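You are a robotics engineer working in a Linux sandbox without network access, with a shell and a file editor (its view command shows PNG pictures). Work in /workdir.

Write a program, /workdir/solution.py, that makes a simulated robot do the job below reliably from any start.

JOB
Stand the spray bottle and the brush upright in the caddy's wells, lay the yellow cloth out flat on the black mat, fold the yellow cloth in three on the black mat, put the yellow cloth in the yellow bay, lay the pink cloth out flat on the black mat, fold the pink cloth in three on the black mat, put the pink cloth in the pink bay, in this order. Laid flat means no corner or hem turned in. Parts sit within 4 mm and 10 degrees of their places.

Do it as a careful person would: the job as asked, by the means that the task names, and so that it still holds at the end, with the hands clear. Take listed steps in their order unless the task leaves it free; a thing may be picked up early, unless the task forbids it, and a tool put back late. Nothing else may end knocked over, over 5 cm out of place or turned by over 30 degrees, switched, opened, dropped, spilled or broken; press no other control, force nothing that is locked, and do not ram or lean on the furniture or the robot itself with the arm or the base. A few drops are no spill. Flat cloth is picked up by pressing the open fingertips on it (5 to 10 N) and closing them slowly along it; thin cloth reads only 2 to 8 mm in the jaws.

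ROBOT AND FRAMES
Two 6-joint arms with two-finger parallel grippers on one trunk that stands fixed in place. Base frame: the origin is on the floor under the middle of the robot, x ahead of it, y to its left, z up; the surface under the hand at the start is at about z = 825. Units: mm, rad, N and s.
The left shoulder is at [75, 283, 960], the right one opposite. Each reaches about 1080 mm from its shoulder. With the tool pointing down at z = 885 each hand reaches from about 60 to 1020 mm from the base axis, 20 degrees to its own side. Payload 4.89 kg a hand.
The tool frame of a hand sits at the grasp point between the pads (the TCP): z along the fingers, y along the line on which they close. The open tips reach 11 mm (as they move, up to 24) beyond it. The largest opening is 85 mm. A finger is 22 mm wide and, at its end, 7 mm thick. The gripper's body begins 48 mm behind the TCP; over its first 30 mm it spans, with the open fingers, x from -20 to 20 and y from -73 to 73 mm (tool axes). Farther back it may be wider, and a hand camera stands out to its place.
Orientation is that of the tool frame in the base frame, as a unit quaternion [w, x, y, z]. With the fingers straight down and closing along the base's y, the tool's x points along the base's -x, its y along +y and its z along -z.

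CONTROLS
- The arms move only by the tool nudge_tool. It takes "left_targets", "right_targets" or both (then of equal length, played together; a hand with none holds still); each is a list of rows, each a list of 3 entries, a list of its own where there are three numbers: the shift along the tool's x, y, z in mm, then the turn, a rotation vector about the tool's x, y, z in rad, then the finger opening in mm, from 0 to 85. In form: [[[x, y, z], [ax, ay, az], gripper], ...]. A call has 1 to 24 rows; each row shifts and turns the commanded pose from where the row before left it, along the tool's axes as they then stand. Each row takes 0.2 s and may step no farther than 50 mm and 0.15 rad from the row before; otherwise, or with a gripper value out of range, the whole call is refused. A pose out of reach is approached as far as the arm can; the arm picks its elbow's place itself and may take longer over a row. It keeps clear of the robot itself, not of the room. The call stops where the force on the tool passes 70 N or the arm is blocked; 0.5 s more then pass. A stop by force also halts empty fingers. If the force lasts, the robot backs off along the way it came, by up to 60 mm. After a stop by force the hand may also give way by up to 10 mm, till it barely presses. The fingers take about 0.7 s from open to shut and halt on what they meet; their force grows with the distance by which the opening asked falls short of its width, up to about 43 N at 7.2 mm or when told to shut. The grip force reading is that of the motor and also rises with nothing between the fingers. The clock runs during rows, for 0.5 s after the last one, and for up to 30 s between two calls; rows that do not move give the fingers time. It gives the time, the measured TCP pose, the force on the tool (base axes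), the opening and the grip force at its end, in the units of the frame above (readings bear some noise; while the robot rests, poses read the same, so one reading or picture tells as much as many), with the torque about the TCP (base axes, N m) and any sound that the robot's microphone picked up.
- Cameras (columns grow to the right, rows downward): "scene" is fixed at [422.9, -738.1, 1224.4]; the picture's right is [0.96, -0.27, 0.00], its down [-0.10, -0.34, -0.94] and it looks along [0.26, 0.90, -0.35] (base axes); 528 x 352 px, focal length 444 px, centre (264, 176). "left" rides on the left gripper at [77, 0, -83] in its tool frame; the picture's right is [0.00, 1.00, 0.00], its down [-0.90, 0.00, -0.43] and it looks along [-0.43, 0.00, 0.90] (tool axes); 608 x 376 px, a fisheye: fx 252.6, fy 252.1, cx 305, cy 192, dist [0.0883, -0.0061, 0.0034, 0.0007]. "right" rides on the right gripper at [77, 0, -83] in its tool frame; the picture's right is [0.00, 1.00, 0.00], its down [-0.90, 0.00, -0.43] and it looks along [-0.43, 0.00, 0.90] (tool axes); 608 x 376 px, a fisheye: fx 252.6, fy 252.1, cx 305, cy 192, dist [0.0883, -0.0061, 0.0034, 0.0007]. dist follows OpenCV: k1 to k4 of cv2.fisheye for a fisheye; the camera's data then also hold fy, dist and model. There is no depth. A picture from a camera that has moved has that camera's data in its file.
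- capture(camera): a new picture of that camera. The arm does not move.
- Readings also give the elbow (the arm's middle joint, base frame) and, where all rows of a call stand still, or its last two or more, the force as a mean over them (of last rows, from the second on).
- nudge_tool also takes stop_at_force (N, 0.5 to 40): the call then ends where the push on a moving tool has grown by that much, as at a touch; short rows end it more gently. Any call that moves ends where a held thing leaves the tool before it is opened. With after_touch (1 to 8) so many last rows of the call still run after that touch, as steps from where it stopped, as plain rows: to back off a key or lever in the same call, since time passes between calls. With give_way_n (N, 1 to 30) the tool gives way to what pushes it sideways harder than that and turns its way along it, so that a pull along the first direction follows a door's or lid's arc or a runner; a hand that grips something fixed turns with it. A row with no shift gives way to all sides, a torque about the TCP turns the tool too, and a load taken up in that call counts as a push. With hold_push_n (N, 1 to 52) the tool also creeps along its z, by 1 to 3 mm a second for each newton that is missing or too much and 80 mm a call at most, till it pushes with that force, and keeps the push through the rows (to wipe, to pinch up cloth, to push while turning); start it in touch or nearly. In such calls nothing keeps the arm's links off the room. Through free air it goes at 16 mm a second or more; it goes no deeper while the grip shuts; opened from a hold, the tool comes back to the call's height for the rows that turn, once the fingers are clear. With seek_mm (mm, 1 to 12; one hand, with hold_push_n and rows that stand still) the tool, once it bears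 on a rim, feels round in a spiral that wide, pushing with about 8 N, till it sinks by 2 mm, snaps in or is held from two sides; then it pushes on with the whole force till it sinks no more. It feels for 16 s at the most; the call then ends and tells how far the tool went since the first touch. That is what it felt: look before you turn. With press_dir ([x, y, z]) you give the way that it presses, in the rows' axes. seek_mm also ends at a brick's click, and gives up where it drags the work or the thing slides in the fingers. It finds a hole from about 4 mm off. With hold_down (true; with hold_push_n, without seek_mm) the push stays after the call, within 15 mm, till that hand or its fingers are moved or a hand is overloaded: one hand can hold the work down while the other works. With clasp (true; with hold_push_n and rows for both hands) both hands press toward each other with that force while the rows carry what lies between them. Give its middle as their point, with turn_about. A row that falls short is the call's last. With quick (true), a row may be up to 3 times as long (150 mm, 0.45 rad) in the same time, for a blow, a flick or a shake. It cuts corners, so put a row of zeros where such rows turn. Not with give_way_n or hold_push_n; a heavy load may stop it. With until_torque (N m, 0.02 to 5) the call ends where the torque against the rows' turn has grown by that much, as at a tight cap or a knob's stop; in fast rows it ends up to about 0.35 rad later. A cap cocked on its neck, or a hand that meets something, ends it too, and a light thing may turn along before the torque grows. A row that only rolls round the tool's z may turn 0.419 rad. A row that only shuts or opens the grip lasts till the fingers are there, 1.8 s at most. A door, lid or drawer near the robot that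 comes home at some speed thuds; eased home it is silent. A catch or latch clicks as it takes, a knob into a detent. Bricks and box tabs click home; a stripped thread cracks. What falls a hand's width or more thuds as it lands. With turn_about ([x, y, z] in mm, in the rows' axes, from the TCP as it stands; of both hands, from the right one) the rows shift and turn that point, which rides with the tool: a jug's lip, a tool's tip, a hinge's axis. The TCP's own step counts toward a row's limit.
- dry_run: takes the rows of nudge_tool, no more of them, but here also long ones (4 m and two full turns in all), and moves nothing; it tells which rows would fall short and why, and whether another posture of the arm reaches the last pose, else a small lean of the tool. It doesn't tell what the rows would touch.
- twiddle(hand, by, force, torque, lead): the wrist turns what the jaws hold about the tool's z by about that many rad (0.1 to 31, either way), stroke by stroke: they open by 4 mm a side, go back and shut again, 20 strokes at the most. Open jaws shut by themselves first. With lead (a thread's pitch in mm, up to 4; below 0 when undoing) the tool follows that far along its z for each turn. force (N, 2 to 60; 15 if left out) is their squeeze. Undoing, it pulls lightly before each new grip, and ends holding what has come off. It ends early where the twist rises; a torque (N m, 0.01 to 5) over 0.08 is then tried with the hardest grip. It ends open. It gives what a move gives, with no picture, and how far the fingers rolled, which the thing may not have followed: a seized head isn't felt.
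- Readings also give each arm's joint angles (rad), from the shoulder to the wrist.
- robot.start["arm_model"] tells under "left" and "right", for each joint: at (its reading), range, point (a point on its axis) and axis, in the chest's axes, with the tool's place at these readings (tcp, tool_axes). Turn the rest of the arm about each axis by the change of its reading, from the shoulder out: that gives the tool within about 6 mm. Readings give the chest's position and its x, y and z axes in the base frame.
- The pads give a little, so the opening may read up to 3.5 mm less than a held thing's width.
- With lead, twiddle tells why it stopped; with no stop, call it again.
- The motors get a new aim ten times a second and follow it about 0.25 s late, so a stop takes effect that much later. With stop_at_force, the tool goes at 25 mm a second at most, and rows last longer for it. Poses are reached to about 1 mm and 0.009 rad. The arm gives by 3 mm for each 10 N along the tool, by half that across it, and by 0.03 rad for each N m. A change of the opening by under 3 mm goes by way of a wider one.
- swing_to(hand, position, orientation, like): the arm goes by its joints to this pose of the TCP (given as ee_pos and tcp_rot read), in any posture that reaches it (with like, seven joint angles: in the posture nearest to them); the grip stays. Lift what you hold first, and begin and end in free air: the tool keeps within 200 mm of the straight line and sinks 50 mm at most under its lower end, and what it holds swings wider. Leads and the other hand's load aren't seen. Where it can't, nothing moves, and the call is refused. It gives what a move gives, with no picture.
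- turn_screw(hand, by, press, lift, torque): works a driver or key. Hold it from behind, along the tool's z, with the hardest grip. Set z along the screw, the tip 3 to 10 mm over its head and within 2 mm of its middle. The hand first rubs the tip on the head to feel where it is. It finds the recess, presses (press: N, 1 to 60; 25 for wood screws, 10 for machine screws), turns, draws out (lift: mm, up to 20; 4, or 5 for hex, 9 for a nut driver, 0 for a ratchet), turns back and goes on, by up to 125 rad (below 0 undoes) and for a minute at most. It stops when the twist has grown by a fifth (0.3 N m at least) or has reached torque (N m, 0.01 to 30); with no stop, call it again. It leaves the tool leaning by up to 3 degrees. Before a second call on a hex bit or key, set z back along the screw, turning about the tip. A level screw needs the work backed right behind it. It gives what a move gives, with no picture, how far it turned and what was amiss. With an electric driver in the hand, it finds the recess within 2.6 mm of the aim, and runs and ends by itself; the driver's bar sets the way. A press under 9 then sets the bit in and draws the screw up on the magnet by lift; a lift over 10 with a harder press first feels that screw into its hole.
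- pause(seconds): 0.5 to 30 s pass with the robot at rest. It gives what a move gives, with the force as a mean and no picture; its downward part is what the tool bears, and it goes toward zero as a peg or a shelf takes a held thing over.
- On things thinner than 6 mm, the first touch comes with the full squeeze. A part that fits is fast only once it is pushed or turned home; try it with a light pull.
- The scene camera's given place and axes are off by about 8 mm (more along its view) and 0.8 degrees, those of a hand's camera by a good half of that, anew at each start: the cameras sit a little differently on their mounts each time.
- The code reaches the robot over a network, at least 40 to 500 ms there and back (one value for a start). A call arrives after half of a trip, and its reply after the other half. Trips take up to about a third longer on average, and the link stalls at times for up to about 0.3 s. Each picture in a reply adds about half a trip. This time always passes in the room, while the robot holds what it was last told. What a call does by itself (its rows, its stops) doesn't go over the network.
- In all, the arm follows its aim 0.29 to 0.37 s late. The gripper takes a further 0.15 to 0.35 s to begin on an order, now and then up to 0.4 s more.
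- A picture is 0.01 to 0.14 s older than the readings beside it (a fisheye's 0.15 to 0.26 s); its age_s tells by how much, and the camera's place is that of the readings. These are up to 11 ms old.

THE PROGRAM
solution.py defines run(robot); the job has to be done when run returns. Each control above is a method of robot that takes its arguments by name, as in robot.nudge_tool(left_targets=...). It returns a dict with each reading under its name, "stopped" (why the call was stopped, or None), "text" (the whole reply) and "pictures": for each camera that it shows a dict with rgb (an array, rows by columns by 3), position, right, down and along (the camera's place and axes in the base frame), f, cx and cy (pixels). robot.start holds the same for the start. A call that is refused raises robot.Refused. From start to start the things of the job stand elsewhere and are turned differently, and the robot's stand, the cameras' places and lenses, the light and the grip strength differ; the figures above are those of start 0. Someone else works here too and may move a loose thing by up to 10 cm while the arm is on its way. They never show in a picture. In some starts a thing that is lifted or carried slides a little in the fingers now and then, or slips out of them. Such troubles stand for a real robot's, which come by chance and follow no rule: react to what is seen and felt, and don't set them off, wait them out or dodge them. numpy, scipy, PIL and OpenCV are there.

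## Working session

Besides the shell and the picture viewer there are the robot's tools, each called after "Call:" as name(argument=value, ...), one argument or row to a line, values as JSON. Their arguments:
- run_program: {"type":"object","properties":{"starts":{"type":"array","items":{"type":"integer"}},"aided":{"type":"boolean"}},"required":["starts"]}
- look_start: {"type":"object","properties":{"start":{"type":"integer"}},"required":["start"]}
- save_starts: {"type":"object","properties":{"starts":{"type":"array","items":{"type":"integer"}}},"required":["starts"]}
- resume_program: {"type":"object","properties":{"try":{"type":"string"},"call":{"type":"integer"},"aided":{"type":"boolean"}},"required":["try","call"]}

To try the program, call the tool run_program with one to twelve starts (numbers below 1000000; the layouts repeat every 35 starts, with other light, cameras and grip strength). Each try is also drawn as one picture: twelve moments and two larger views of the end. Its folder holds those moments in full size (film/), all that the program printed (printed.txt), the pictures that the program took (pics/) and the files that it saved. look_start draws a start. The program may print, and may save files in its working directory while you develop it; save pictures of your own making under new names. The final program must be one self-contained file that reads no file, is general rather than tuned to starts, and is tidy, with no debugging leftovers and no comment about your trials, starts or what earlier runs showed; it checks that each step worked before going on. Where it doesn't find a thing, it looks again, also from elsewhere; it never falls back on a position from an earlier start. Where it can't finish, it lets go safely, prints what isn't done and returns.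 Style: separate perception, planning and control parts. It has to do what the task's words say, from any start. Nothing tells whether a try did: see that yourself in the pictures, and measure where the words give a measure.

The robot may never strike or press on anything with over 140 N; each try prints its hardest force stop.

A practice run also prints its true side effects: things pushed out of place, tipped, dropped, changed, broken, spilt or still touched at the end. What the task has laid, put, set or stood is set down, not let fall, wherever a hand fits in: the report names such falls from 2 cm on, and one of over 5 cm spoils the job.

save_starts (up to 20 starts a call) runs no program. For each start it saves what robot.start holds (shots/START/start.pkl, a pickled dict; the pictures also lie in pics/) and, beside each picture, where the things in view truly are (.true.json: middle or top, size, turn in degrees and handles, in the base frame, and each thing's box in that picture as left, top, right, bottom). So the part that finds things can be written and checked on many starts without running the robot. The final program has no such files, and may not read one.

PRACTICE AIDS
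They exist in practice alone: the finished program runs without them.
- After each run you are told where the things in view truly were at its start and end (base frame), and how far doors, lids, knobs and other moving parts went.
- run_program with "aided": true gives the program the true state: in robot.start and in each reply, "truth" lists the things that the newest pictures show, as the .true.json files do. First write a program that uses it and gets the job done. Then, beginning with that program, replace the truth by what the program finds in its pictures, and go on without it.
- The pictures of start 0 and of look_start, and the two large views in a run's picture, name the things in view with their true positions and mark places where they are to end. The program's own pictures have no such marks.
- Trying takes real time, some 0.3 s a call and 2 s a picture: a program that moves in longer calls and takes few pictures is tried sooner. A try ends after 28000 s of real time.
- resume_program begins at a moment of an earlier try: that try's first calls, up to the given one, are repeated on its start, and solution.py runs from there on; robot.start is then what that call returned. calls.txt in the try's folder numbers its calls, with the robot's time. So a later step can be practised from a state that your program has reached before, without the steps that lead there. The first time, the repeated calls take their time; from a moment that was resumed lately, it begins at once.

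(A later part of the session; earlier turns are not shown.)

```bash
cd /workdir && cat src/43_cloth_hands.py
```

```text
# ----------------------------------------------------------------------------
# Control: handling cloth
# ----------------------------------------------------------------------------

PINCH_PUSH = 8.0
LEAST_CLOTH, ONE_PLEAT = 1.0, 3.3       # openings: below the first the jaws are empty
COMB_STEP, COMB_OPENING = 1.0, 50.0
HANGING_PLACE, STRIP_HEIGHT, STRIP_LEAN, STRIP_RELEASE = 90.0, 105.0, deg(20), 22.0
LANDING = ((-41.0, 50.0), (4.0, 28.0), (-2.0, 16.0))    # of a hem: along its lane from where it ends, and height


def step_tilt(step, opening):
    """The hand's tilt that sets one fingertip so much higher than the other."""
    return np.clip(step / (opening + 7), -0.2, 0.2)


class ClothHands(Bench):
    """Pinches, lays and smooths cloth.

    held has the pinch of each hand that holds some, and leading the way in which the cloth was last laid.
    """

    def __init__(self, hands, planner):
        super().__init__(hands, planner.mat)
        self.planner, self.held, self.leading = planner, {}, None

    def grip(self, hand):
        """A hand's pinch as the hand now stands."""
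        pinch, aim = self.held[hand], self.hands.aim[hand]
        return pinch._replace(at=self.where(hand)[:2], inward=turned(pinch.inward, aim.yaw - pinch.yaw), yaw=aim.yaw,
                              lean=aim.lean, bisector=turned(pinch.bisector, aim.yaw - pinch.yaw))

    def holding(self):
        """Whether every hand still has its cloth; those that have not are struck off."""
        lost = [h for h in self.held if self.hands.width(h) < LEAST_CLOTH]
        for hand in lost:
            del self.held[hand]
        return not lost

    def _at(self, hand, h, shift=(0.0, 0.0)):
        """The present place, shifted along the mat, with the fingertips h over it."""
        return Pose(self.mat.world(self.where(hand)[:2] + shift, h + 11 * np.sin(norm(self.hands.aim[hand].lean))))

    def _work_jaws(self, openings, shifts, push, step_up=0.0):
        """Goes through openings while pressing down. Each hand shifts by so much per mm of opening,
        and tilts so that the finger which stands still is step_up higher than the other."""
        paths = {}
        for hand, shift in shifts.items():
            start = self.hands.aim[hand]
            paths[hand] = [start] * 3
            for k, opening in enumerate(openings):
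                creep = 0.03 * (k % 2) * U          # rows that move keep to their time
                offset = self.mat.along(shift * (opening - start.grip) + creep)
                sink = tip_rise(opening) - tip_rise(start.grip)
                tilt = (step_tilt(step_up, start.grip) - step_tilt(step_up, opening)) * self.mat.along(unit(shift))[:2]
                paths[hand].append(Pose(start.p + offset - sink * UP, start.yaw, opening, start.lean + tilt))
        self.hands.press(paths, push)

    def pinch(self, pinches, thickness=0.0, floor=0.0):
        """Presses open fingertips on the cloth and draws the outer one in. True if all hold it.

        With a thickness, the inner finger stands on so much cloth and the outer one beside it.
        """
        pinches = {h: p._replace(lean=p.lean + step_tilt(thickness, p.opening) * self.mat.along(p.inward)[:2])
                   for h, p in pinches.items()}
        self.travel({h: self.planner.pose(p, 40.0) for h, p in pinches.items()})
        self.hands.move({h: self.planner.pose(p, floor + thickness + 4.0) for h, p in pinches.items()}, step=20.0)
        opening = max(p.opening for p in pinches.values())
        self._work_jaws(np.r_[np.linspace(opening, 0, 9)[1:], 0, 0, 0],
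                        {h: -p.inward / 2 for h, p in pinches.items()}, PINCH_PUSH, thickness)
        say(self.hands, ' shut', *pinches)
        self.held.update(pinches)
        self.hands.move({h: self._at(h, floor + thickness + 14.0)._replace(lean=p.lean) for h, p in pinches.items()}, step=10.0)
        say(self.hands, ' pinched', *pinches)
        return self.holding()

    def _lift_off(self, hands):
        self.hands.move({h: Pose(self.hands.aim[h].p + 45 * UP) for h in hands}, step=25.0)
        for hand in hands:
            self.held.pop(hand, None)

    def let_go(self, hands):
        """Lowers what the hands hold, opens them and lifts them off."""
        if hands:
            self.hands.move({h: self._at(h, 12.0) for h in hands})
            self.hands.move({h: Pose(grip=45.0) for h in hands})
            self._lift_off(hands)

    def undo_pinch(self, hands, floor=0.0, extra=14.0):
        """Sets a pinched rim down with its edge outward and draws the pleat out flat."""
        if not hands:
            return
        grips = {h: self.grip(h) for h in hands}
        self.hands.move({h: [self._at(h, floor + z, d * g.inward) for d, z in ((0.0, 11.0), (8.0, 3.0))]
                         for h, g in grips.items()}, step=8.0)
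        self.stroke({h: -8.0 * g.inward for h, g in grips.items()})
        opening = max(g.opening for g in grips.values()) + extra
        self._work_jaws(np.r_[np.linspace(0, opening, 10)[1:], opening, opening],
                        {h: -g.inward / 2 for h, g in grips.items()}, STROKE_PUSH)
        self._lift_off(hands)

    def slide(self, moves, floor=0.0):
        """Presses shut fingertips on the cloth and draws it along: by hand, a place and a shift."""
        poses = {}
        for hand, (at, shift) in moves.items():
            yaw = self.planner.free_yaw(hand, (at, at + shift), self.hands.aim[hand].yaw)
            poses[hand] = Pose(self.mat.world(at, 40.0), yaw, 0.0, UPRIGHT)
        self.travel(poses)
        self.hands.move({h: self._at(h, floor + 3.0) for h in moves}, step=20.0)
        self.stroke({h: shift for h, (_, shift) in moves.items()})
        self.hands.move({h: self._at(h, 30.0) for h in moves}, step=25.0)

    def trail_out(self, turn):
        """Lets the cloth hang from the left hand and draws it out along the table."""
        world, (u, v, h), aim = self.mat.world, self.where(LEFT), self.hands.aim[LEFT]
        rise = [aim._replace(p=world((u, v), max(h, 60.0))),
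                Pose(world((0.2 * u, v), max(h, 190.0)), aim.yaw + 0.3 * turn, 0.0, UPRIGHT),
                Pose(world((0, 0.8 * v), 330.0), aim.yaw + 0.6 * turn, 0.0, UPRIGHT),
                Pose(world((10, -60), 360.0), aim.yaw + turn, 0.0, UPRIGHT)]
        lane = (((15, -110), 360.0), ((15, -110), 326.0), ((8, 0), 271.0), ((-10, 215), 46.0), ((-10, 245), 21.0))
        if self.hands.move({LEFT: [within_reach(LEFT, pose) for pose in rise]}):
            self.hands.move({LEFT: [Pose(world(*stage)) for stage in lane]}, step=35.0)
        say(self.hands, ' trailed', LEFT)
        return self.holding()

    def _hoist(self, lay):
        """Lifts the cloth with both hands and swings it to the start of its lane."""
        lane, start = lay.lane, {h: self.where(h)[:2] for h in HANDS}
        middle, hem = (start[LEFT] + start[RIGHT]) / 2, start[LEFT] - start[RIGHT]
        swing = wrap(heading(lane.left) - heading(hem))
        along, top = lane.way[0]
        goals = {h: [] for h in HANDS}
        for t, rise in ((0.1, 0.33), (0.3, 0.67), (0.6, 0.95), (1.0, 1.0)):
            centre = middle * (1 - t) + (along * lane.drag + (lane.middle @ lane.left) * lane.left) * t
            half = direction(heading(hem) + swing * t) * norm(hem) / 2
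            for h in HANDS:
                aim = self.hands.aim[h]
                pose = Pose(self.mat.world(centre + SIDE[h] * half, top * rise), aim.yaw + lay.turns[h] * t, 0.0,
                            turned(aim.lean, swing * t))
                goals[h].append(within_reach(h, pose))
        self.hands.move(goals)
        return self.holding()

    def lay_out(self, lay):
        """Lifts the cloth, draws it taut between the hands and lays it down along the lane."""
        lane, hands, self.leading = lay.lane, self.hands, lay.lane.drag
        middle = (lay.ends[LEFT] + lay.ends[RIGHT]) / 2

        def stage(span, along, height, across=lane.left):
            at = along * lane.drag + (middle @ lane.left) * lane.left
            poses = {h: hands.aim[h]._replace(p=self.mat.world(at + SIDE[h] * span / 2 * across, height)) for h in HANDS}
            upright = {h: within_reach(h, pose._replace(lean=UPRIGHT)) for h, pose in poses.items()}
            return upright if gap_between(upright[LEFT], upright[RIGHT]) > 0 else poses

        if self._hoist(lay):
            widest = min(CLOTH_SIDE + 10, norm(lay.ends[LEFT] - lay.ends[RIGHT]) + 4)
            hands.move({h: Pose(pose.p) for h, pose in stage(widest, *lane.way[0]).items()}, step=3.0, stop_at_force=1.2)
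        span = norm(hands.pos(LEFT) - hands.pos(RIGHT)) - 7
        say(hands, ' taut %.0f' % span, LEFT, RIGHT)
        end, across = middle @ lane.drag, unit(lay.ends[LEFT] - lay.ends[RIGHT])
        stages = [stage(span, *point) for point in lane.way[1:]]
        stages += [stage(span, end + along, height, across) for along, height in LANDING]
        for _ in HANDS:
            if hands.move({h: [poses[h] for poses in stages] for h in HANDS}, step=28.0):
                break
            stages = [poses for poses in stages if poses[LEFT].p[2] < hands.aim[LEFT].p[2]] or stages[-1:]
        say(hands, ' laid', LEFT, RIGHT)
        return self.holding()

    def set_down(self):
        """Releases cloth that was drawn along: a single pleat is drawn flat, a bunch is let go."""
        if len(self.held) == 2 and gap_between(*(self.hands.aim[h]._replace(lean=UPRIGHT) for h in HANDS)) < 2:
            self._release([RIGHT])
            self.travel({RIGHT: self.parked(RIGHT)})
        self._release(list(self.held))

    def _release(self, hands):
        if any(self.hands.aim[h].lean.any() for h in hands):
            self.hands.move({h: Pose(lean=UPRIGHT) for h in hands})
        self.undo_pinch([h for h in hands if self.hands.width(h) < ONE_PLEAT or self.held[h].trust > SURE])
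        self.let_go([h for h in hands if h in self.held])

    def turn_over(self, hinge, drag, floor):
        """Carries the held hem over a line through hinge and lets it go on the far side; gives where, by hand."""
        goals = {}
        for hand in HANDS:
            at = self.where(hand)[:2]
            radius = (hinge - at) @ drag
            goals[hand] = [Pose(self.mat.world(at + drag * (radius * (1 - np.cos(t)) - 6 * t / np.pi),
                                               floor + 7 + 0.8 * radius * np.sin(t)))
                           for t in np.linspace(0, np.pi, 9)[1:]]
        self.hands.move(goals, step=15.0)
        say(self.hands, ' flipped', LEFT, RIGHT)
        places = {h: self.where(h)[:2] for h in HANDS}
        self.hands.move({h: [self._at(h, floor + 7, 0.75 * opening * drag)._replace(grip=opening) for opening in (8.0, 16.0, 24.0)]
                         for h in HANDS}, rest=2)
        self._lift_off(HANDS)
        return places

    def comb(self, pins, floor, push=STROKE_PUSH):
        """Pins the cloth with one fingertip of each hand while the other one opens away inward, to stroke a hem out."""
        tilt = step_tilt(COMB_STEP, 0.0)
        self.travel({h: Pose(self.mat.world(p.at, 40.0), p.yaw, 0.0, p.lean + tilt * self.mat.along(p.inward)[:2])
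                     for h, p in pins.items()})
        self.hands.move({h: self._at(h, floor + 2.0) for h in pins}, step=20.0)
        openings = np.r_[np.linspace(0, COMB_OPENING, 9)[1:], COMB_OPENING, COMB_OPENING]
        self._work_jaws(openings, {h: p.inward / 2 for h, p in pins.items()}, push, -COMB_STEP)
        self._lift_off(list(pins))

    def shift_strip(self, start, end):
        """Presses the right hand's open fingertips on a strip and slides it from one frame to another; False if they snag."""
        low = 6.0 - tip_rise(70.0)
        self.travel({RIGHT: Pose(start.world((0, 0), 50.0), start.yaw, 70.0, UPRIGHT)})
        self.hands.move({RIGHT: Pose(start.world((0, 0), low))}, step=20.0)
        hands = self.hands
        path = hands.paths({RIGHT: Pose(end.world((0, 0), low), end.yaw)}, step=3.0)[RIGHT]
        smooth = hands.press({RIGHT: [hands.aim[RIGHT]] * 6 + path}, STROKE_PUSH)
        self._lift_off([RIGHT])
        return smooth

    def hoist_strip(self, bay, places, turn):
        """Lifts folded cloth by its edge till it hangs over the mat, in line with the hands' places in a bay."""
        goals = {}
        for hand, place in places.items():
            hanging = self.mat.world((HANGING_PLACE, self.mat.local(bay.world(place))[1]), STRIP_HEIGHT)
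            goals[hand] = [Pose(self.mat.world(self.where(hand)[:2] + 15 * U, 60.0)),
                           Pose(hanging, self.hands.aim[hand].yaw + turn)]
        self.hands.move(goals, step=25.0)
        say(self.hands, ' hoisted', LEFT, RIGHT)
        return self.holding()

    def lay_back(self, trailing_by):
        """Lowers the hanging strip to the mat so that a flap which has fallen open is folded over again."""
        end = min(22.0 - trailing_by, -28.0)
        way = ((18, 82), (28, 52), (10, 42), (0.45 * end, 30), (end, 15))       # along u, and height
        if self.held:
            self.hands.move({h: [Pose(self.mat.world((HANGING_PLACE + u, self.where(h)[1] - 30), height)) for u, height in way]
                             for h in self.held}, step=15.0)

    def carry_strip(self, bay, places):
        """Takes the hanging cloth over the caddy's walls to a bay."""
        goals = {}
        for hand, place in places.items():
            over = bay.world(place + 35 * U, STRIP_HEIGHT + 12)
            lean = lean_to_reach(hand, over - 50 * UP, bay.along(U)[:2], STRIP_LEAN * bay.along(U)[:2])
            goals[hand] = [Pose(self.hands.aim[hand].p + 14 * UP + self.mat.along(20 * U)), Pose(over, lean=lean)]
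        self.hands.move(goals, step=25.0)
        say(self.hands, ' over', LEFT, RIGHT)
        return self.holding()

    def bring_back(self):
        """Lifts whatever is still held till it hangs free, and lets it down on the mat."""
        hands = self.hands
        if len(self.held) == 1:
            (hand,) = self.held
            self.travel({OTHER[hand]: self.parked(OTHER[hand])})
            aim, high = hands.aim[hand], self.mat.world((10.0, 0.0), 360.0)
            lift = [aim._replace(p=self.mat.world(self.where(hand), h)) for h in (120.0, 240.0, 360.0)]
            yaw = np.clip(aim.yaw, *(arm_heading(hand, high) + np.array([-2.4, 2.4])))
            hands.move({hand: [within_reach(hand, pose) for pose in lift + [Pose(high, yaw, 0.0, UPRIGHT)]]}, step=30.0)
            hands.move({hand: [Pose(self.mat.world((60.0, 0.0), 260.0)), Pose(self.mat.world((-110.0, 0.0), 30.0))]}, step=30.0)
        elif self.held:
            hands.move({h: [Pose(self.mat.world((u, self.where(h)[1]), height), lean=UPRIGHT)
                            for u, height in ((HANGING_PLACE - 30, STRIP_HEIGHT + 20), (-90.0, 20.0))] for h in HANDS}, step=25.0)
        self.let_go(list(self.held))

    def bed_strip(self, bay, places):
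        """Lays the hanging cloth down in the bay, lets its edge fall outward and draws the fingers off."""
        hands, goals = self.hands, {}
        for hand, place in places.items():
            aim = hands.aim[hand]
            low = 3.0 + (STRIP_RELEASE / 2 + 7) * np.sin(norm(aim.lean))
            goals[hand] = [Pose(bay.world(place + ahead * U, low + height),
                                lean=lean_to_reach(hand, bay.world(place + ahead * U, low + height), bay.along(U)[:2],
                                                   STRIP_LEAN * bay.along(U)[:2]))
                           for ahead, height in ((35, 52), (20, 24), (9, 7), (0, 0))]
        hands.move(goals, step=10.0, stop_at_force=10.0)
        say(hands, ' bedded', LEFT, RIGHT)
        hands.move({h: Pose(grip=STRIP_RELEASE) for h in places})
        hands.move({h: Pose(hands.aim[h].p + 30 * unit(UP - 0.6 * np.r_[hands.aim[h].lean, 0])) for h in places}, step=8.0)
        self._lift_off(list(places))
```

```bash
cd /workdir && cat src/21_cloth.py src/60_run.py src/50_scene.py
```

```text
# ----------------------------------------------------------------------------
# Perception: cloth
# ----------------------------------------------------------------------------

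Dye = namedtuple("Dye", "hues saturation weights")
DYES = {"yellow": Dye((17, 35), 110, (0.5, 0.5, -1.0)), "pink": Dye((150, 179), 55, (1.0, -1.0, 0.0))}

# A point of the rim that sticks out; trust (0 to 1) tells how much it looks like a cut corner,
# and bends how crooked the rim is after and before it.
Corner = namedtuple("Corner", "at inward trust bends", defaults=((0.0, 0.0),))


def colour_mask(rgb, colour):
    """Where the colour shows, out to half its strength at a blurred edge."""
    dye = DYES[colour]
    hue, saturation, value = cv2.split(cv2.cvtColor(rgb, cv2.COLOR_RGB2HSV))
    strength = cv2.GaussianBlur(rgb.astype(np.float32) @ np.float32(dye.weights), (0, 0), 1.0)
    right_hue = (hue > dye.hues[0]) & (hue < dye.hues[1]) & (value > 25)
    pure = cv2.morphologyEx((right_hue & (saturation > dye.saturation)).astype(np.uint8), cv2.MORPH_OPEN, disc(1))
    if not pure.any():
        return pure > 0
    core = cv2.erode(cv2.morphologyEx(pure, cv2.MORPH_CLOSE, disc(3)), disc(8))
    full = cv2.dilate(strength * pure, disc(7))
    rim = (cv2.dilate(pure, disc(4)) > 0) & (strength > 0.5 * full) & (strength > 0.25 * np.median(strength[pure > 0]))
    return rim | (core > 0)


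def disc(radius):
    return cv2.getStructuringElement(cv2.MORPH_ELLIPSE, (2 * radius + 1,) * 2)


def fit_line(points):
    """Middle, direction (first to last point) and scatter of points along a line."""
    middle = points.mean(0)
    along = np.linalg.svd(points - middle, full_matrices=False)[2][0]
    along = along * np.sign(along @ (points[-1] - points[0]))
    return middle, along, cross2(points - middle, along).std()


class Outline:
    """The rim of a cloth seen from above: points a millimetre apart, anticlockwise; and dark creases within it."""

    def __init__(self, points, hidden, creases):
        self.points, self.hidden, self.creases = points, hidden, creases
        twice = cross2(points, np.roll(points, -1, 0))
        self.area = twice.sum() / 2
        self.centre = ((points + np.roll(points, -1, 0)) * twice[:, None]).sum(0) / (3 * twice.sum())
        self.corners = self._corners()

    def rim_point(self, i):
        p, n = self.points, len(self.points)
        return Corner(p[i], unit(perp(p[(i + 15) % n] - p[i - 15])), 0.0)

    def _corners(self):
        p, n = self.points, len(self.points)
        before, after = p - np.roll(p, 9, 0), np.roll(p, -9, 0) - p
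        turn = np.arctan2(cross2(before, after), (before * after).sum(1))
        corners = []
        for i in np.flatnonzero(turn > deg(25)):
            near = np.arange(i - 12, i + 13) % n
            if turn[i] == turn[near].max() and not self.hidden[near].any():
                inward = unit(perp(unit(p[(i + 20) % n] - p[(i + 3) % n]) + unit(p[i - 3] - p[i - 20])))
                bends = [fit_line(p[(i + s * np.arange(4, 60)) % n])[2] for s in (1, -1)]
                corners.append(Corner(p[i], inward, (self._squareness(i, 18) + self._squareness(i, 40)) / 2, bends))
        return corners

    def _squareness(self, i, leg):
        """How well two straight hems of this length meet in a sharp right angle at point i."""
        p, n = self.points, len(self.points)
        (m0, d0, e0), (m1, d1, e1) = (fit_line(p[(i + s * np.arange(4, leg)) % n]) for s in (-1, 1))
        if abs(cross2(d0, d1)) < 0.3:
            return 0.0
        meet = m0 + d0 * cross2(m1 - m0, d1) / cross2(d0, d1)
        angle = np.arccos(np.clip(d0 @ d1, -1, 1))
        rounding = max(norm(p[np.arange(i - 8, i + 9) % n] - meet).min() - 1.5, 0)
        return np.exp(-((angle - np.pi / 2) / deg(20)) ** 2 - (rounding / 2.5) ** 2 - ((e0 + e1) * 15 / leg) ** 2)


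def find_creases(rgb, rim):
    """The pixels within a contour that lie in narrow shadows."""
    inside = cv2.fillPoly(np.zeros(rgb.shape[:2], np.uint8), [rim], 1)
    red = cv2.GaussianBlur(rgb[..., 0].astype(np.float32), (0, 0), 2) * inside
    depth = cv2.morphologyEx(red, cv2.MORPH_BLACKHAT, disc(14))
    return (depth > 0.07 * np.median(red[inside > 0])) & (cv2.erode(inside, disc(6)) > 0)


def find_cloth(view, frame, colour, allowed, centre=(0, 0), half=270, h=1.0):
    """The outline of the largest patch of the colour within allowed(u, v); None if there is none."""
    step = 0.5
    grid = square_grid(centre, half, step)
    rgb, seen = view.from_above(frame, grid, h)
    seen &= allowed(grid[..., 0], grid[..., 1])
    mask = colour_mask(rgb * seen[..., None], colour).astype(np.uint8)
    rims = cv2.findContours(mask, cv2.RETR_EXTERNAL, cv2.CHAIN_APPROX_NONE)[0]
    rim = max(rims, key=cv2.contourArea, default=None)
    if rim is None or cv2.contourArea(rim) * step ** 2 < 1500:
        return None
    cols, rows = rim[:, 0].T
    unseen = cv2.dilate(np.pad(~seen, 1, constant_values=True).astype(np.uint8), disc(3))[1:-1, 1:-1]
    points = gaussian_filter1d(grid[rows, cols], 1.5, axis=0, mode="wrap")
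    length = np.r_[0, np.cumsum(norm(np.diff(points, axis=0)))]
    even = np.arange(0, length[-1], 1.0)
    hidden = np.interp(even, length, unseen[rows, cols]) > 0
    points = np.stack([np.interp(even, length, points[:, k]) for k in (0, 1)], 1)
    outline = Outline(points, hidden, grid[::2, ::2][find_creases(rgb, rim)[::2, ::2]])
    DEBUG_outline(rgb, grid, outline)
    return outline


class Box:
    """The rectangle that most of an outline follows; its axes a and b are those nearest u and v."""

    def __init__(self, outline):
        p = outline.points[~outline.hidden]
        along = np.roll(p, -8, 0) - np.roll(p, 8, 0)
        headings = np.arctan2(along[:, 1], along[:, 0])
        angle = np.angle(np.exp(4j * headings).sum()) / 4
        for width in deg([20, 10, 5]):
            off = wrap(headings - angle, 0, np.pi / 2)
            angle += np.average(off, weights=np.exp(-(off / width) ** 2) + 1e-9)
        self.angle, self.axes = angle, np.array([direction(angle), perp(direction(angle))])
        limits = np.zeros((2, 2))
        for k, axis in enumerate(self.axes):
            for side, sign in enumerate((-1, 1)):
                facing = np.abs(wrap(headings - heading(perp(sign * axis)))) < deg(20)
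                reach = (p[facing] if facing.sum() > 15 else p) @ axis * sign
                limits[k, side] = sign * np.percentile(reach, 65 if facing.sum() > 15 else 100)
        self.size = limits[:, 1] - limits[:, 0]
        self.centre = limits.mean(1) @ self.axes
        self.outline = outline

    def point(self, ab):
        return self.centre + np.asarray(ab, float) @ self.axes

    def corner(self, signs):
        return self.point(np.asarray(signs) * self.size / 2)

    def inward(self, signs):
        return unit(-np.asarray(signs, float) @ self.axes)

    def missing(self, signs):
        """How far the cloth stays short of a corner of the box, along the diagonal."""
        return ((self.outline.points - self.corner(signs)) @ self.inward(signs)).min()

    def tip(self, signs):
        """The cloth's own corner nearest to one of the box; its trust is nil if the rim is blunt there."""
        near = [c for c in self.outline.corners if norm(c.at - self.corner(signs)) < 60]
        blunt = Corner(self.corner(signs) + self.missing(signs) * self.inward(signs), self.inward(signs), 0.0)
        return max(near + [blunt], key=lambda corner: corner.trust)

    def misfit(self):
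        """How far the outline strays from the box at most."""
        outside = np.abs((self.outline.points - self.centre) @ self.axes.T) - self.size / 2
        return np.abs(outside.max(1)).max()

    def hem_point(self, k, side, across):
        """The point of the rim on one side along axis k, at a given place along the other."""
        local = (self.outline.points - self.centre) @ self.axes.T
        near = local[(local[:, k] * side > 0) & (np.abs(local[:, 1 - k] - across) < 8), k]
        reach = np.median(near) if len(near) else side * self.size[k] / 2
        return self.centre + reach * self.axes[k] + across * self.axes[1 - k]

    def narrowest(self, k):
        """The two points between which the cloth is narrowest from hem to hem along axis k."""
        chords = [[self.hem_point(k, side, across) for side in (-1, 1)] for across in range(-80, 81, 40)]
        return min(chords, key=lambda ends: norm(ends[1] - ends[0]))

    def roughness(self):
        """How far the cloth is from a full square, in millimetres."""
        return CLOTH_SIDE - self.outline.area / CLOTH_SIDE + self.misfit()

    def roughest_side(self):
        """The way out to the hem that is least straight."""
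        hems = {(k, side): np.array([self.hem_point(k, side, across) for across in range(-105, 106, 15)])
                for k in (0, 1) for side in (-1, 1)}
        k, side = max(hems, key=lambda key: fit_line(hems[key])[2])
        return side * self.axes[k]

    def share(self):
        """How much of the cloth's area shows."""
        return self.outline.area / CLOTH_SIDE ** 2

    def spread(self):
        """Whether the cloth lies open, though perhaps rumpled."""
        return self.share() > 0.8 and np.abs(self.size - CLOTH_SIDE).max() < 50

    def blunt_corners(self):
        return [signs for signs in BOX_CORNERS if self.tip(signs).trust < 0.25]

    def creased_at(self, signs):
        """Whether shadows on the cloth show a fold on top of it at a corner."""
        return (norm(self.outline.creases - self.corner(signs)) < 2 * self.missing(signs) + 25).sum() > 10

    def _on_mat(self):
        return np.abs(self.outline.points).max() < MAT_SIDE / 2 - 3 and abs(self.angle) < deg(8)

    def flat(self):
        """Whether the cloth lies on the mat at its full size, with straight hems and four sharp corners."""
        play = 9.0 if self.share() > 0.99 else 6.0          # cloth that shows all its area may lie a little askew
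        return (self.share() > 0.97 and np.abs(self.size - CLOTH_SIDE).max() < play and self._on_mat() and self.misfit() < play
                and not self.blunt_corners() and max(map(self.missing, BOX_CORNERS)) < play - 1)

    def nearly_flat(self):
        """Whether it lies so but for small tucks at its rim."""
        return self.share() > 0.94 and np.abs(self.size - CLOTH_SIDE).max() < 12 and self._on_mat() and self.misfit() < 15

    def folded_to(self, width, play=6.0):
        """Whether the cloth is a smooth rectangle of its full length and this width."""
        return (abs(self.size[0] - width) < 0.06 * width + play and abs(self.size[1] - CLOTH_SIDE) < 16
                and self.misfit() < 0.04 * width + play + 1.5 and len(self.outline.creases) < MOST_CREASES)


BOX_CORNERS = ((-1, -1), (1, -1), (1, 1), (-1, 1))
MOST_CREASES = 2400             # square millimetres of shadow on a neat fold

# A folded cloth in its bay: its middle and its turn, in the bay's frame.
Strip = namedtuple("Strip", "centre angle")


def trailing(view, mat, colour, u):
    """How far cloth that hangs from the hands, on the mat's line at u, reaches out behind them."""
    grid = square_grid((0, 0), MAT_SIDE / 2, 1.0)
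    rgb, seen = view.from_above(mat, grid)
    behind = u - grid[colour_mask(rgb * seen[..., None], colour), 0]
    return np.sort(behind)[-200] if len(behind) > 200 else 0.0


class BayPicture:
    """A bay and its surroundings from above, a pixel to the millimetre. Its floor has the colour of its cloth,
    so the cloth is found by what has changed since a picture of the empty bay."""

    HALF = 190

    def __init__(self, view, bay):
        self.bay, self.grid = bay, square_grid((0, 0), self.HALF, 1.0)
        self.rgb, self.seen = view.from_above(bay, self.grid, 3.0)
        self.wall_tops = view.from_above(bay, self.grid, WALL_HEIGHT)[0]
        self.light = np.log(cv2.GaussianBlur(self.rgb.astype(np.float32), (0, 0), 1.2) + 10)

    def strip(self, empty):
        """The folded cloth, found by the shadow along its edges; None if no strip of the right size shows."""
        change, options = (self.light - empty.light)[..., 0], []
        ticks = self.grid[0, :, 0]
        for angle in deg(np.arange(-12, 12.1, 1.0)):
            turn = cv2.getRotationMatrix2D((self.HALF - 0.5,) * 2, -np.degrees(angle), 1.0)
            upright = cv2.warpAffine(change, turn, change.shape)[::-1]
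            sides, side_steps = paired_edges(ticks, upright[np.abs(ticks) < 105].mean(0), 57, (76, 100))
            between = (ticks > sides[0] + 8) & (ticks < sides[1] - 8)
            ends, end_steps = paired_edges(ticks, upright[:, between].mean(1), 139, (232, 262))
            options.append((np.r_[side_steps, end_steps], Strip(turned(np.array([sides.mean(), ends.mean()]), angle), angle)))
        steps, strip = max(options, key=lambda option: option[0] @ (1, 1, 0.3, 0.3))
        log('   strip', strip, (steps * 1000).round())
        return strip if steps.mean() > 0.008 else None

    def over_walls(self, colour):
        """Along how many millimetres the bay's walls are covered with the colour."""
        points, normals = rectangle_rim(BAY_SIZE + 5, 1.0, 0.0)
        across = points[:, None] + normals[:, None] * np.arange(-3, 4)[:, None]
        cols, rows = np.int32(self.HALF + across[..., 0]), np.int32(self.HALF - across[..., 1])
        hue, saturation, _ = cv2.split(cv2.cvtColor(self.wall_tops[rows, cols], cv2.COLOR_RGB2HSV))
        dye = DYES[colour]
        return ((hue > dye.hues[0]) & (hue < dye.hues[1]) & (saturation > 0.8 * dye.saturation)).all(1).sum()

    def likely_cloth(self, empty, colour):
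        """Places that have the colour, in the base frame: first those round which most has changed."""
        seen = self.seen & empty.seen
        change = self.light - empty.light
        change = np.abs(change - np.median(change[seen], 0)).max(-1) * seen
        coloured = cv2.erode(np.uint8(colour_mask(self.rgb, colour) & seen), disc(6))
        evidence = (cv2.GaussianBlur(np.minimum(change, 0.2), (0, 0), 22) * coloured)[::12, ::12].ravel()
        order = np.argsort(-evidence)
        return self.bay.world(self.grid[::12, ::12].reshape(-1, 2)[order[evidence[order] > 0.01]])


def paired_edges(ticks, profile, reach, widths):
    """Where a profile rises most and, so much farther on, falls most; and by how much a millimetre."""
    slope = gaussian_filter1d(profile, 1.5, order=1)
    width = ticks[None] - ticks[:, None]
    allowed = (ticks[:, None] > -reach) & (ticks[None] < reach) & (width >= widths[0]) & (width <= widths[1])
    low, high = np.unravel_index(np.argmax(np.where(allowed, slope[:, None] - slope[None], -np.inf)), width.shape)
    return ticks[[low, high]], np.array([slope[low], -slope[high]])


# ----------------------------------------------------------------------------
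# The job: its steps in their order
# ----------------------------------------------------------------------------

def work_through(robot, scene, steps):
    """Does the steps in their order, up to one that fails three times; gives what is amiss with each, or None."""
    amiss = dict.fromkeys(steps, "an earlier step failed")
    for name, step in steps.items():
        for _ in range(3):
            try:
                amiss[name] = step()
                break
            except (Failed, robot.Refused) as trouble:
                log('FAILED', trouble)
                amiss[name] = str(trouble)
                scene.bench.clear()
        else:
            return amiss, False
    return amiss, True


def run(robot):
    robot = DEBUG_begin(robot)
    try:
        scene = Scene(Hands(robot))
        things = ThingsJob(scene)
        steps = {f"stand the {thing.name} in its well": partial(things.stand_in_well, thing) for thing in THINGS}
        steps.update({f"lay out, fold and put away the {colour} cloth": ClothJob(scene, colour).do for colour in DEBUG_colours()})
        amiss, through = work_through(robot, scene, steps)
        say(scene.hands, 'PASS')
        if through:             # each step looks first, so this only does again what has come undone since
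            amiss, _ = work_through(robot, scene, steps)
        scene.bench.clear()
        say(scene.hands, 'END')
    except (Failed, robot.Refused) as trouble:
        print(f"The job is not done: {trouble}.")
        return
    undone = [f"Not done: {name}; {trouble}." for name, trouble in amiss.items() if trouble]
    print("\n".join(undone) or "Both things stand in their wells and both cloths lie folded in their bays.")


# ----------------------------------------------------------------------------
# The job: getting to know the table
# ----------------------------------------------------------------------------

MOST_SECONDS = 2000.0
# Each hand's poses (place, height, heading on the mat) for pictures that measure its camera's mount.
MOUNT_VIEWS = ((LEFT, (-40, 60), 206, 90), (LEFT, (0, -50), 125, -75), (RIGHT, (60, 0), 206, 15), (RIGHT, (-50, 0), 125, 165))


class Scene:
    """The mat and the caddy, and what the hands have to keep clear of."""

    def __init__(self, hands):
        self.hands = hands
        self.mat = self._measure_mat()
        self.bench = Bench(hands, self.mat)
        self.obstacles = Obstacles()

    def _measure_mat(self):
        hands = self.hands
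        views = [View(hands.robot.start["pictures"][h], h, hands.width(h)) for h in HANDS]
        for shift in ((0, 0), (60, 80), (60, -160), (-120, 80)):
            if any(shift):
                hands.move({h: Pose(hands.aim[h].p + np.r_[shift, 0]) for h in HANDS})
                views = [hands.look(h) for h in HANDS]
            mat = find_mat(views)
            if mat is None:
                continue
            bench = Bench(hands, mat)
            for hand, place, height, turn in MOUNT_VIEWS:
                bench.alone(hand, Pose(mat.world(place, height), mat.yaw + deg(turn), OPEN, UPRIGHT))
                views.append(hands.look(hand))
            mat, mounts, scatter = fit_mounts(views, mat)
            log("CAL", mat.origin.round(2).tolist(), ",", round(float(np.degrees(mat.yaw)), 3), ",", [mounts[h].round(5).tolist() for h in HANDS], "#", scatter); say(hands, "cal")
            if scatter < 1.0:
                hands.mount_error = mounts
                return mat
        raise Failed("the mat was not found")

    def mind_time(self):
        if self.hands.reading["t"] > MOST_SECONDS:
            raise Failed("it has taken too long")

    def floor_at(self, p):
        """The height of the table, the mat or the caddy's floor under a point; None off the table."""
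        place = self.mat.local(p)[:2]
        if place.min() < TABLE_EDGE - 10 or place.max() > 520:
            return None
        if (np.abs(self.obstacles.caddy.local(p)[:2]) < CADDY_SIZE / 2).all():
            return self.obstacles.caddy.origin[2]
        return self.mat.origin[2] if np.abs(place).max() < MAT_SIDE / 2 else TABLE_Z

    def measure_caddy(self, over=(17.0, -30.0)):
        """Looks down on the caddy, which stands loose, and notes where it now is; gives that view."""
        known = self.obstacles.caddy
        places = [self.mat.world(place) for place in ((300, 0), (300, 140), (200, -60), (380, 20))]
        for place in ([known.world(over)] if known else []) + places:
            pose = Pose(np.r_[place[:2], self.mat.origin[2] + 231], self.mat.yaw, OPEN, UPRIGHT)
            self.bench.alone(RIGHT, within_reach(RIGHT, pose))
            view = self.hands.look(RIGHT)
            caddy = (known and fit_caddy(view, known)) or find_caddy(view)
            if caddy:
                log('CADDY', caddy.origin.round(1), round(np.degrees(caddy.yaw), 2))
                self.obstacles.note_caddy(caddy)
                return view
        raise Failed("the caddy was not found")
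```

```bash
cd /workdir && cat dev/dbg.py dev/e0.py dev/b.sh dev/bayseq.py dev/drag.py dev/ends.py dev/creases.py dev/sheet.py; ls runs | tail -30; ls runs/025* | head -40
```

```text
import time, json, os
T0 = time.time()
def truth(r, name):
    for t in r.get('truth') or []:
        if t['name'] == name: return t
def log(*a):
    with open('log.txt', 'a') as f: print(*a, file=f)
def say(H, tag, *hs):
    r = H.reading
    log(tag, 't', r['t'], *[f"{h[0]} w{r[h + '_gripper_width']}" for h in hs], 'wall %.0f' % (time.time() - T0))
def load_view(f, hand=None, opening=85, mount=np.zeros(6)):
    p = json.load(open(f[:-4] + '.json')); p['rgb'] = cv2.imread(f)[..., ::-1].copy()
    return View(p, hand or ('left' if 'left' in f else 'right'), opening, mount)
np.set_printoptions(precision=2, suppress=True, linewidth=160)
_n = [0]
def DEBUG_outline(rgb, grid, o, tag=''):
    img = np.ascontiguousarray(rgb[..., ::-1]); step = grid[0, 1, 0] - grid[0, 0, 0]
    px = lambda p: (int((p[0] - grid[0, 0, 0]) / step), int((grid[0, 0, 1] - p[1]) / step))
    for p in o.points[::6]: cv2.circle(img, px(p), 1, (255, 255, 0))
    for p in o.points[o.hidden]: cv2.circle(img, px(p), 1, (255, 0, 255))
    for k in o.corners:
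        cv2.line(img, px(k.at - 3 * k.inward), px(k.at - 14 * k.inward), (0, 0, 255), 2)
        cv2.putText(img, '%d' % (100 * k.trust), px(k.at - 22 * k.inward), 0, 1.1, (0, 200, 0), 3)
    cv2.putText(img, 'A=%d' % (o.area / 100), (5, img.shape[0] - 10), 0, 1.2, (0, 0, 255), 2)
    _n[0] += 1
    cv2.imwrite('top_%02d%s.jpg' % (_n[0], tag), img)

def DEBUG_stop(H, part, arrived):
    st = H.reading['stopped']
    if st and 'as much as was asked' in st: return
    log('  !! SHORT', st, *[(h, p[-1].p.round(), round(float(np.degrees(p[-1].yaw))), H.pos(h), round(float(np.degrees(H.aim[h].yaw)))) for h, p in part.items()], H.reading['text'].split('chest axes')[-1][50:])
def variant(robot):
    x = round(float(robot.start['pictures']['left']['position'][0]))
    return {517: 0, 485: 1, 482: 2, 483: 2, 305: 3, 545: 4, 477: 5}.get(x, 0)
def DEBUG_follow(H, hand, path, here, askew, options):
    with open('follow.txt', 'a') as f:
        print(H.reading['t'], hand, 'err', (here.p - path[-1].p).round(1), 'askew %.3f' % askew, 'laststep %.0f' % (norm(path[-1].p - path[-2].p) if len(path) > 1 else -1), 'F', H.force(hand), options, bool(H.reading['stopped']), file=f)
def DEBUG_gap(H, paths):
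    g = H.least_gap(paths)
    if g < 10: log('  !! GAP', round(g), 't', H.reading['t'])
_s = [0]
def DEBUG_snap(H, hand, tag):
    _s[0] += 1; cv2.imwrite('s%02d_%s_%s.jpg' % (_s[0], hand[0], tag), H.look(hand).rgb[40:310, 155:455, ::-1])

def DEBUG_level(H, hands, idle):
    for h in hands:
        ax = direction(H.aim[h].yaw)
        log('   lvl', h[0], 'tilt %.1f' % (1000 * H.axes(h)[2, 1]), 'tq %.0f' % ((H.torque(h) - idle[h])[:2] @ ax), 'Fz %.1f' % H.force(h)[2], 'z %.1f' % (H.pos(h)[2] - 827 + tip_rise(H.aim[h].grip)))
def variant(robot): return int(robot.start['pictures']['left']['rgb'].astype(int).sum()) % 1009

def DEBUG_caddy(m, n, p, grow):
    side = {}
    for mi, ni, pi in zip(m, n, p): side.setdefault(('yp'[int(pi[0] > 0)], int(ni[0]), int(ni[1])), []).append(mi)
    log('   caddyfit grow %.2f' % grow, {''.join(map(str, k)): (round(float(np.median(v)), 1), len(v)) for k, v in sorted(side.items())})
def DEBUG_well(thing, circle, good): log('   wellfit', thing.name, circle.round(2), good.sum())

def DEBUG_box(J, box):
    log('BOX', box.centre.round(), box.size.round(), round(np.degrees(box.angle), 1), [round(box.missing(s)) for s in BOX_CORNERS], [int(100 * box.tip(s).trust) for s in BOX_CORNERS], round(box.misfit(), 1), 'cr', len(box.outline.creases), 'A %.3f' % (box.outline.area / CLOTH_SIDE ** 2), DEBUG_true(J, J.mat))
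def kinds(lay): return ''.join('Q' if abs(turned(lay.pinches[h].inward, lay.turns[h]) @ lay.lane.left) > 0.7 else 'P' for h in HANDS)
def DEBUG_drop(job, thing, poses): return poses

LAST = {}
def DEBUG_watch(robot):
    class R:
        start, Refused = robot.start, robot.Refused
        def __getattr__(s, k): return getattr(robot, k)
        def capture(s, **k):
            r = robot.capture(**k); LAST['r'] = r; return r
    return R()
def DEBUG_true(J, F):
    t = truth(LAST.get('r', {}), J.colour + ' cloth')
    if not t: return ''
    c = F.local(t['corners']); c = c[np.argsort(np.arctan2(*(c - c.mean(0))[:, 1::-1].T))]
    return 'TRUE %s top %.0f %s' % (F.local(t['centre']).round(1), t['top_z'] - F.origin[2], ' '.join('%.0f,%.0f,%.0f' % tuple(p) for p in c))
def DEBUG_folded(J, tag, box):
    log(tag, box.centre.round(1), box.size.round(), round(np.degrees(box.angle), 1), round(box.misfit(), 1), box.folded_to(STRIP_WIDTH), DEBUG_true(J, J.mat))
NAMES = {'spray bottle': 'screen spray bottle', 'brush': 'dusting brush'}
def DEBUG_thing(thing):
    t = truth(LAST.get('r', {}), NAMES[thing.name])
    return 'TRUE %s top %s' % (t.get('centre'), t.get('top_z')) if t else ''
def DEBUG_begin(robot):
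    global VAR
    robot = DEBUG_watch(robot); VAR = variant(robot); log('VAR', VAR); DEBUG_setup()
    return robot
def DEBUG_setup(): pass
def DEBUG_colours(): return DYES
FORCE = []
def DEBUG_force(J, what):
    if (J.colour, what) in FORCE:
        FORCE.remove((J.colour, what)); log('FORCED', what); return True
    return False
def DEBUG_lose(J):
    for h in HANDS:
        if DEBUG_force(J, 'lose ' + h): J.hands.move({h: Pose(grip=20.0)}); J.hands.move({h: Pose(J.hands.aim[h].p + 25 * UP)}); J.hands.move({h: [Pose(grip=0.0), Pose(J.hands.aim[h].p - 25 * UP)]}, rest=3)
def DEBUG_bay(J, view):
    import pickle
    _s[0] += 1; t = truth(LAST.get('r', {}), J.colour + ' cloth'); b = J._bay()
    pickle.dump((view.__dict__, b.origin, b.yaw, J.colour, t), open('bay%02d.pkl' % _s[0], 'wb'))
    cv2.imwrite('bay%02d.jpg' % _s[0], view.from_above(b, square_grid((0, 0), 170, 0.7), 3.0)[0][..., ::-1])
MOST_SECONDS = 1500.0
#!/bin/bash
cd /workdir; dev/build.sh src/[0-9]*.py "$@"
import glob,re,sys,cv2,numpy as np
ims=[]
for d in sorted(glob.glob('/workdir/runs/%s_*'%sys.argv[1])):
    fs=sorted(glob.glob(d+'/bay*.jpg')); k=0; last=''; done=False; w=0
    L=open(d+'/log.txt').read().split('\n')
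    # bay pictures: one at CLOTH (first time), one before each scoop round, one per INBAY, one per fetch
    ev=[]; seen=set()
    for i,l in enumerate(L):
        if l.startswith('PASS'): break
        if l.startswith('CLOTH') and l not in seen: seen.add(l); ev.append(None)
        if l.startswith('FOLDED'): w=re.findall(r'\[ ?(\d+)\. +\d+\.\]',l)[-1]; nxt=True
        if l.startswith('STRIP') and nxt: ev.append(None); nxt=False
        if l.startswith('INBAY'): ev.append((l,w,L[i+1].startswith('NUDGE')))
        if l.startswith('FETCH [') : ev.append(None)
    for f,e in zip(fs,ev):
        if not e: continue
        im=cv2.imread(f); n=im.shape[0]; m=re.search(r'\[(.*?)\]\), np.float64\((.*?)\)',e[0])
        im=cv2.convertScaleAbs(im,alpha=1.25)
        if m:
            c=np.array(m[1].split(','),float); x,y=n/2+c[0]/.7,n/2-c[1]/.7; cv2.drawMarker(im,(int(x),int(y)),(255,0,0),0,16,2)
        cv2.drawMarker(im,(n//2,n//2),(0,0,0),1,8,1)
        im=cv2.resize(im[20:-20,n//2-95:n//2+95],(133,312),interpolation=cv2.INTER_AREA)
        cv2.putText(im,'%s w%s%s'%(d[-4:],e[1],'>'*e[2]),(2,12),0,0.45,(255,0,0),1); ims.append(im)
while len(ims)%14: ims.append(ims[0]*0)
cv2.imwrite('/tmp/a.png',np.vstack([np.hstack(ims[i:i+14]) for i in range(0,len(ims),14)]))
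import glob,re,sys,numpy as np
rows=[]
for d in sorted(sum((glob.glob('/workdir/runs/%s_*'%r) for r in sys.argv[1:]),[])):
    L=open(d+'/log.txt').read().split('\n'); prev=None;k=0
    F=[l.split() for l in open(d+'/follow.txt')]
    for l in L:
        if l.startswith('view'): n=int(l.split()[1])
        m=re.match(r'(BOX|FOLDED) \[(.*?)\] \[(.*?)\] (\S+) (\S+)',l)
        if l.startswith(' flipped'): t=float(l.split()[2]); ws=re.findall(r' w([\d.]+)',l)
        if l.startswith('FLAT'): k=0
        if m:
            c=np.array(m[2].split(),float); s=np.array(m[3].split(),float); a=np.radians(float(m[4]))
            if m[1]=='FOLDED':
                k+=1; side=1 if k==1 else -1
                e=lambda c,s,a,v:c[0]+side*s[0]/2/np.cos(a)-np.tan(a)*(v-c[1])
                sh=[side*(e(c,s,a,v)-e(*prev,v)) for v in (105,-105)]
                rows.append((k,d[14:17]+d[-4:]+':%d'%n,prev[1][0],s[0],float(m[5]),sh,t,ws))
            prev=(c,s,a)
for k in (1,2):
    R=[r for r in rows if r[0]==k]; S=np.array([r[5] for r in R])
    print(k,len(R),np.percentile(S[:,0],[10,25,50,75,90]).round(),np.percentile(S[:,1],[10,25,50,75,90]).round())
    for r in R:
        if max(np.abs(r[5]))>8 or r[4]>11: print('  ',r[1],'w %d->%d m%.0f'%r[2:5],np.round(r[5]),r[6],r[7])
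import pickle; pickle.dump(rows,open('/tmp/drag.pk','wb'))
exec(open('/workdir/solution.py').read())
import glob,re,sys,pickle
rows=pickle.load(open('/tmp/drag.pk','rb')); out=[]
for r in rows:
    if r[0]!=1 or r[1][:3]<'021': continue
    d='/workdir/runs/%s_start%s'%(r[1][:3],r[1][3:7]); n=int(r[1].split(':')[1])
    im=cv2.imread(d+'/top_%02d.jpg'%n)[...,::-1].copy()
    c=im[500:580,500:580].reshape(-1,3).mean(0); colour='yellow' if c[1]>c[2]+20 else 'pink'
    mask=cv2.morphologyEx(colour_mask(im,colour).astype(np.uint8),cv2.MORPH_OPEN,disc(3))
    k,lab=cv2.connectedComponents(mask); m=lab==lab[540,540]
    ys=np.flatnonzero(m.sum(1)>200)
    if len(ys)<100: continue
    w=[m[y].sum()/2 for y in (ys[0]+40,(ys[0]+ys[-1])//2,ys[-1]-40)]
    out.append((r[1],w,r[5]))
W=np.array([o[1] for o in out]); print(np.corrcoef(W[:,0],W[:,2])[0,1])
print(np.histogram2d(W[:,0],W[:,2],[[140,158,163,180]]*2)[0])
print(' '.join('%s %s;'%(o[0],np.int32(o[1])) for o in out if min(o[1])<163))
R={r[1]:r for r in rows}
E_=np.array([(o[1][i],float(R[o[0]][7][j]),j) for o in out for i,j in ((0,0),(2,1))])
for lo,hi in ((0,2.0),(2.0,2.3),(2.3,2.5),(2.5,2.7),(2.7,3.0),(3.0,9)):
    S=E_[(E_[:,1]>lo)&(E_[:,1]<=hi)]; print(lo,hi,len(S),(S[:,0]<160).mean().round(2),np.median(S[:,0]))
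exec(open('/workdir/solution.py').read())
import glob,re,sys
rows=[]
for d in sorted(sum((glob.glob('/workdir/runs/%s_*'%r) for r in ('021','022','023','024')),[])):
    n=0;k=0
    for l in open(d+'/log.txt'):
        if l.startswith('view'): n=int(l.split()[1])
        if l.startswith('CLOTH'): colour=l.split()[1]
        if l.startswith('FLAT'): k=0
        if l.startswith('FOLDED'):
            k+=1; m=re.match(r'\w+ \[(.*?)\] \[(.*?)\] (\S+) (\S+)',l)
            im=cv2.imread(d+'/top_%02d.jpg'%n)[...,::-1].copy()
            c=np.array(m[1].split(),float); s=np.array(m[2].split(),float); a=np.radians(float(m[3])); ax=np.array([direction(a),perp(direction(a))])
            mask=cv2.morphologyEx(colour_mask(im,colour).astype(np.uint8),cv2.MORPH_OPEN,disc(3)); mask[:,int((270+172)*2):]=0
            rim=max(cv2.findContours(mask,cv2.RETR_EXTERNAL,cv2.CHAIN_APPROX_NONE)[0],key=cv2.contourArea)
            rows.append((k,int(find_creases(im,rim)[::2,::2].sum()),d[14:17]+d[-4:]+':%d'%n,s[0],float(m[4])))
for k in (1,2):
    R=sorted(r for r in rows if r[0]==k); print(k,len(R),np.percentile([r[1] for r in R],[10,50,75,90]))
    print(' '.join('%s c%d w%d m%d;'%(r[2],r[1],r[3],r[4]) for r in R[-16:]))
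    print('misfit',' '.join('%s c%d w%d m%d;'%(r[2],r[1],r[3],r[4]) for r in sorted(R,key=lambda r:r[4])[-12:]))
    open('/tmp/top%d'%k,'w').write(' '.join(r[2] for r in R[-16:]))
import sys, cv2, numpy as np
size, cols = int(sys.argv[1]), int(sys.argv[2]); ims = []
for a in sys.argv[3:]:
    run, ks = a.split(':')
    for k in ks.split(','):
        for j in (range(int(k.split('-')[0]), int(k.split('-')[1]) + 1) if '-' in k else [k]):
            name = 'bay%02d.jpg' % int(j[1:]) if str(j)[0] == 'b' else 'top_%02d.jpg' % int(j)
            im = cv2.imread('/workdir/runs/%s_start%s/%s' % (run[:3], run[3:], name))
            if im is None: continue
            n = im.shape[0]; c = int(n * 0.16) * (name[0] == 't'); im = cv2.resize(im[c:n - c, c:n - c], (size, size), interpolation=cv2.INTER_AREA)
            cv2.putText(im, '%s:%s' % (run[3:], j), (3, 14), 0, 0.5, (255, 255, 0), 1); ims.append(im)
while len(ims) % cols: ims.append(np.zeros_like(ims[0]))
cv2.imwrite('/tmp/a.png', np.vstack([np.hstack(ims[i:i + cols]) for i in range(0, len(ims), cols)]))
023_start1202
024_start1203
024_start1204
024_start1205
024_start1206
024_start1207
024_start1208
024_start1209
024_start1210
024_start1211
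024_start1212
024_start1213
024_start1214
025_start1215
025_start1216
025_start1217
025_start1218
025_start1219
025_start1220
025_start1221
025_start1222
025_start1223
025_start1224
025_start1225
025_start1226
tmp_start1170
tmp_start1171
tmp_start1172
tmp_start1173
tmp_start1175
runs/025_start1215:
bay01.jpg
bay01.pkl
bay02.jpg
bay02.pkl
bay03.jpg
bay03.pkl
bay04.jpg
bay04.pkl
bay05.jpg
bay05.pkl
bay06.jpg
bay06.pkl
calls.txt
film
film.png
follow.txt
log.txt
pics
printed.txt
solution.py
top_01.jpg
top_02.jpg
top_03.jpg
top_04.jpg
top_05.jpg
top_06.jpg
top_07.jpg
top_08.jpg
top_09.jpg
top_10.jpg
top_11.jpg
top_12.jpg
top_13.jpg
top_14.jpg
top_15.jpg
top_16.jpg
top_17.jpg
top_18.jpg
top_19.jpg
```

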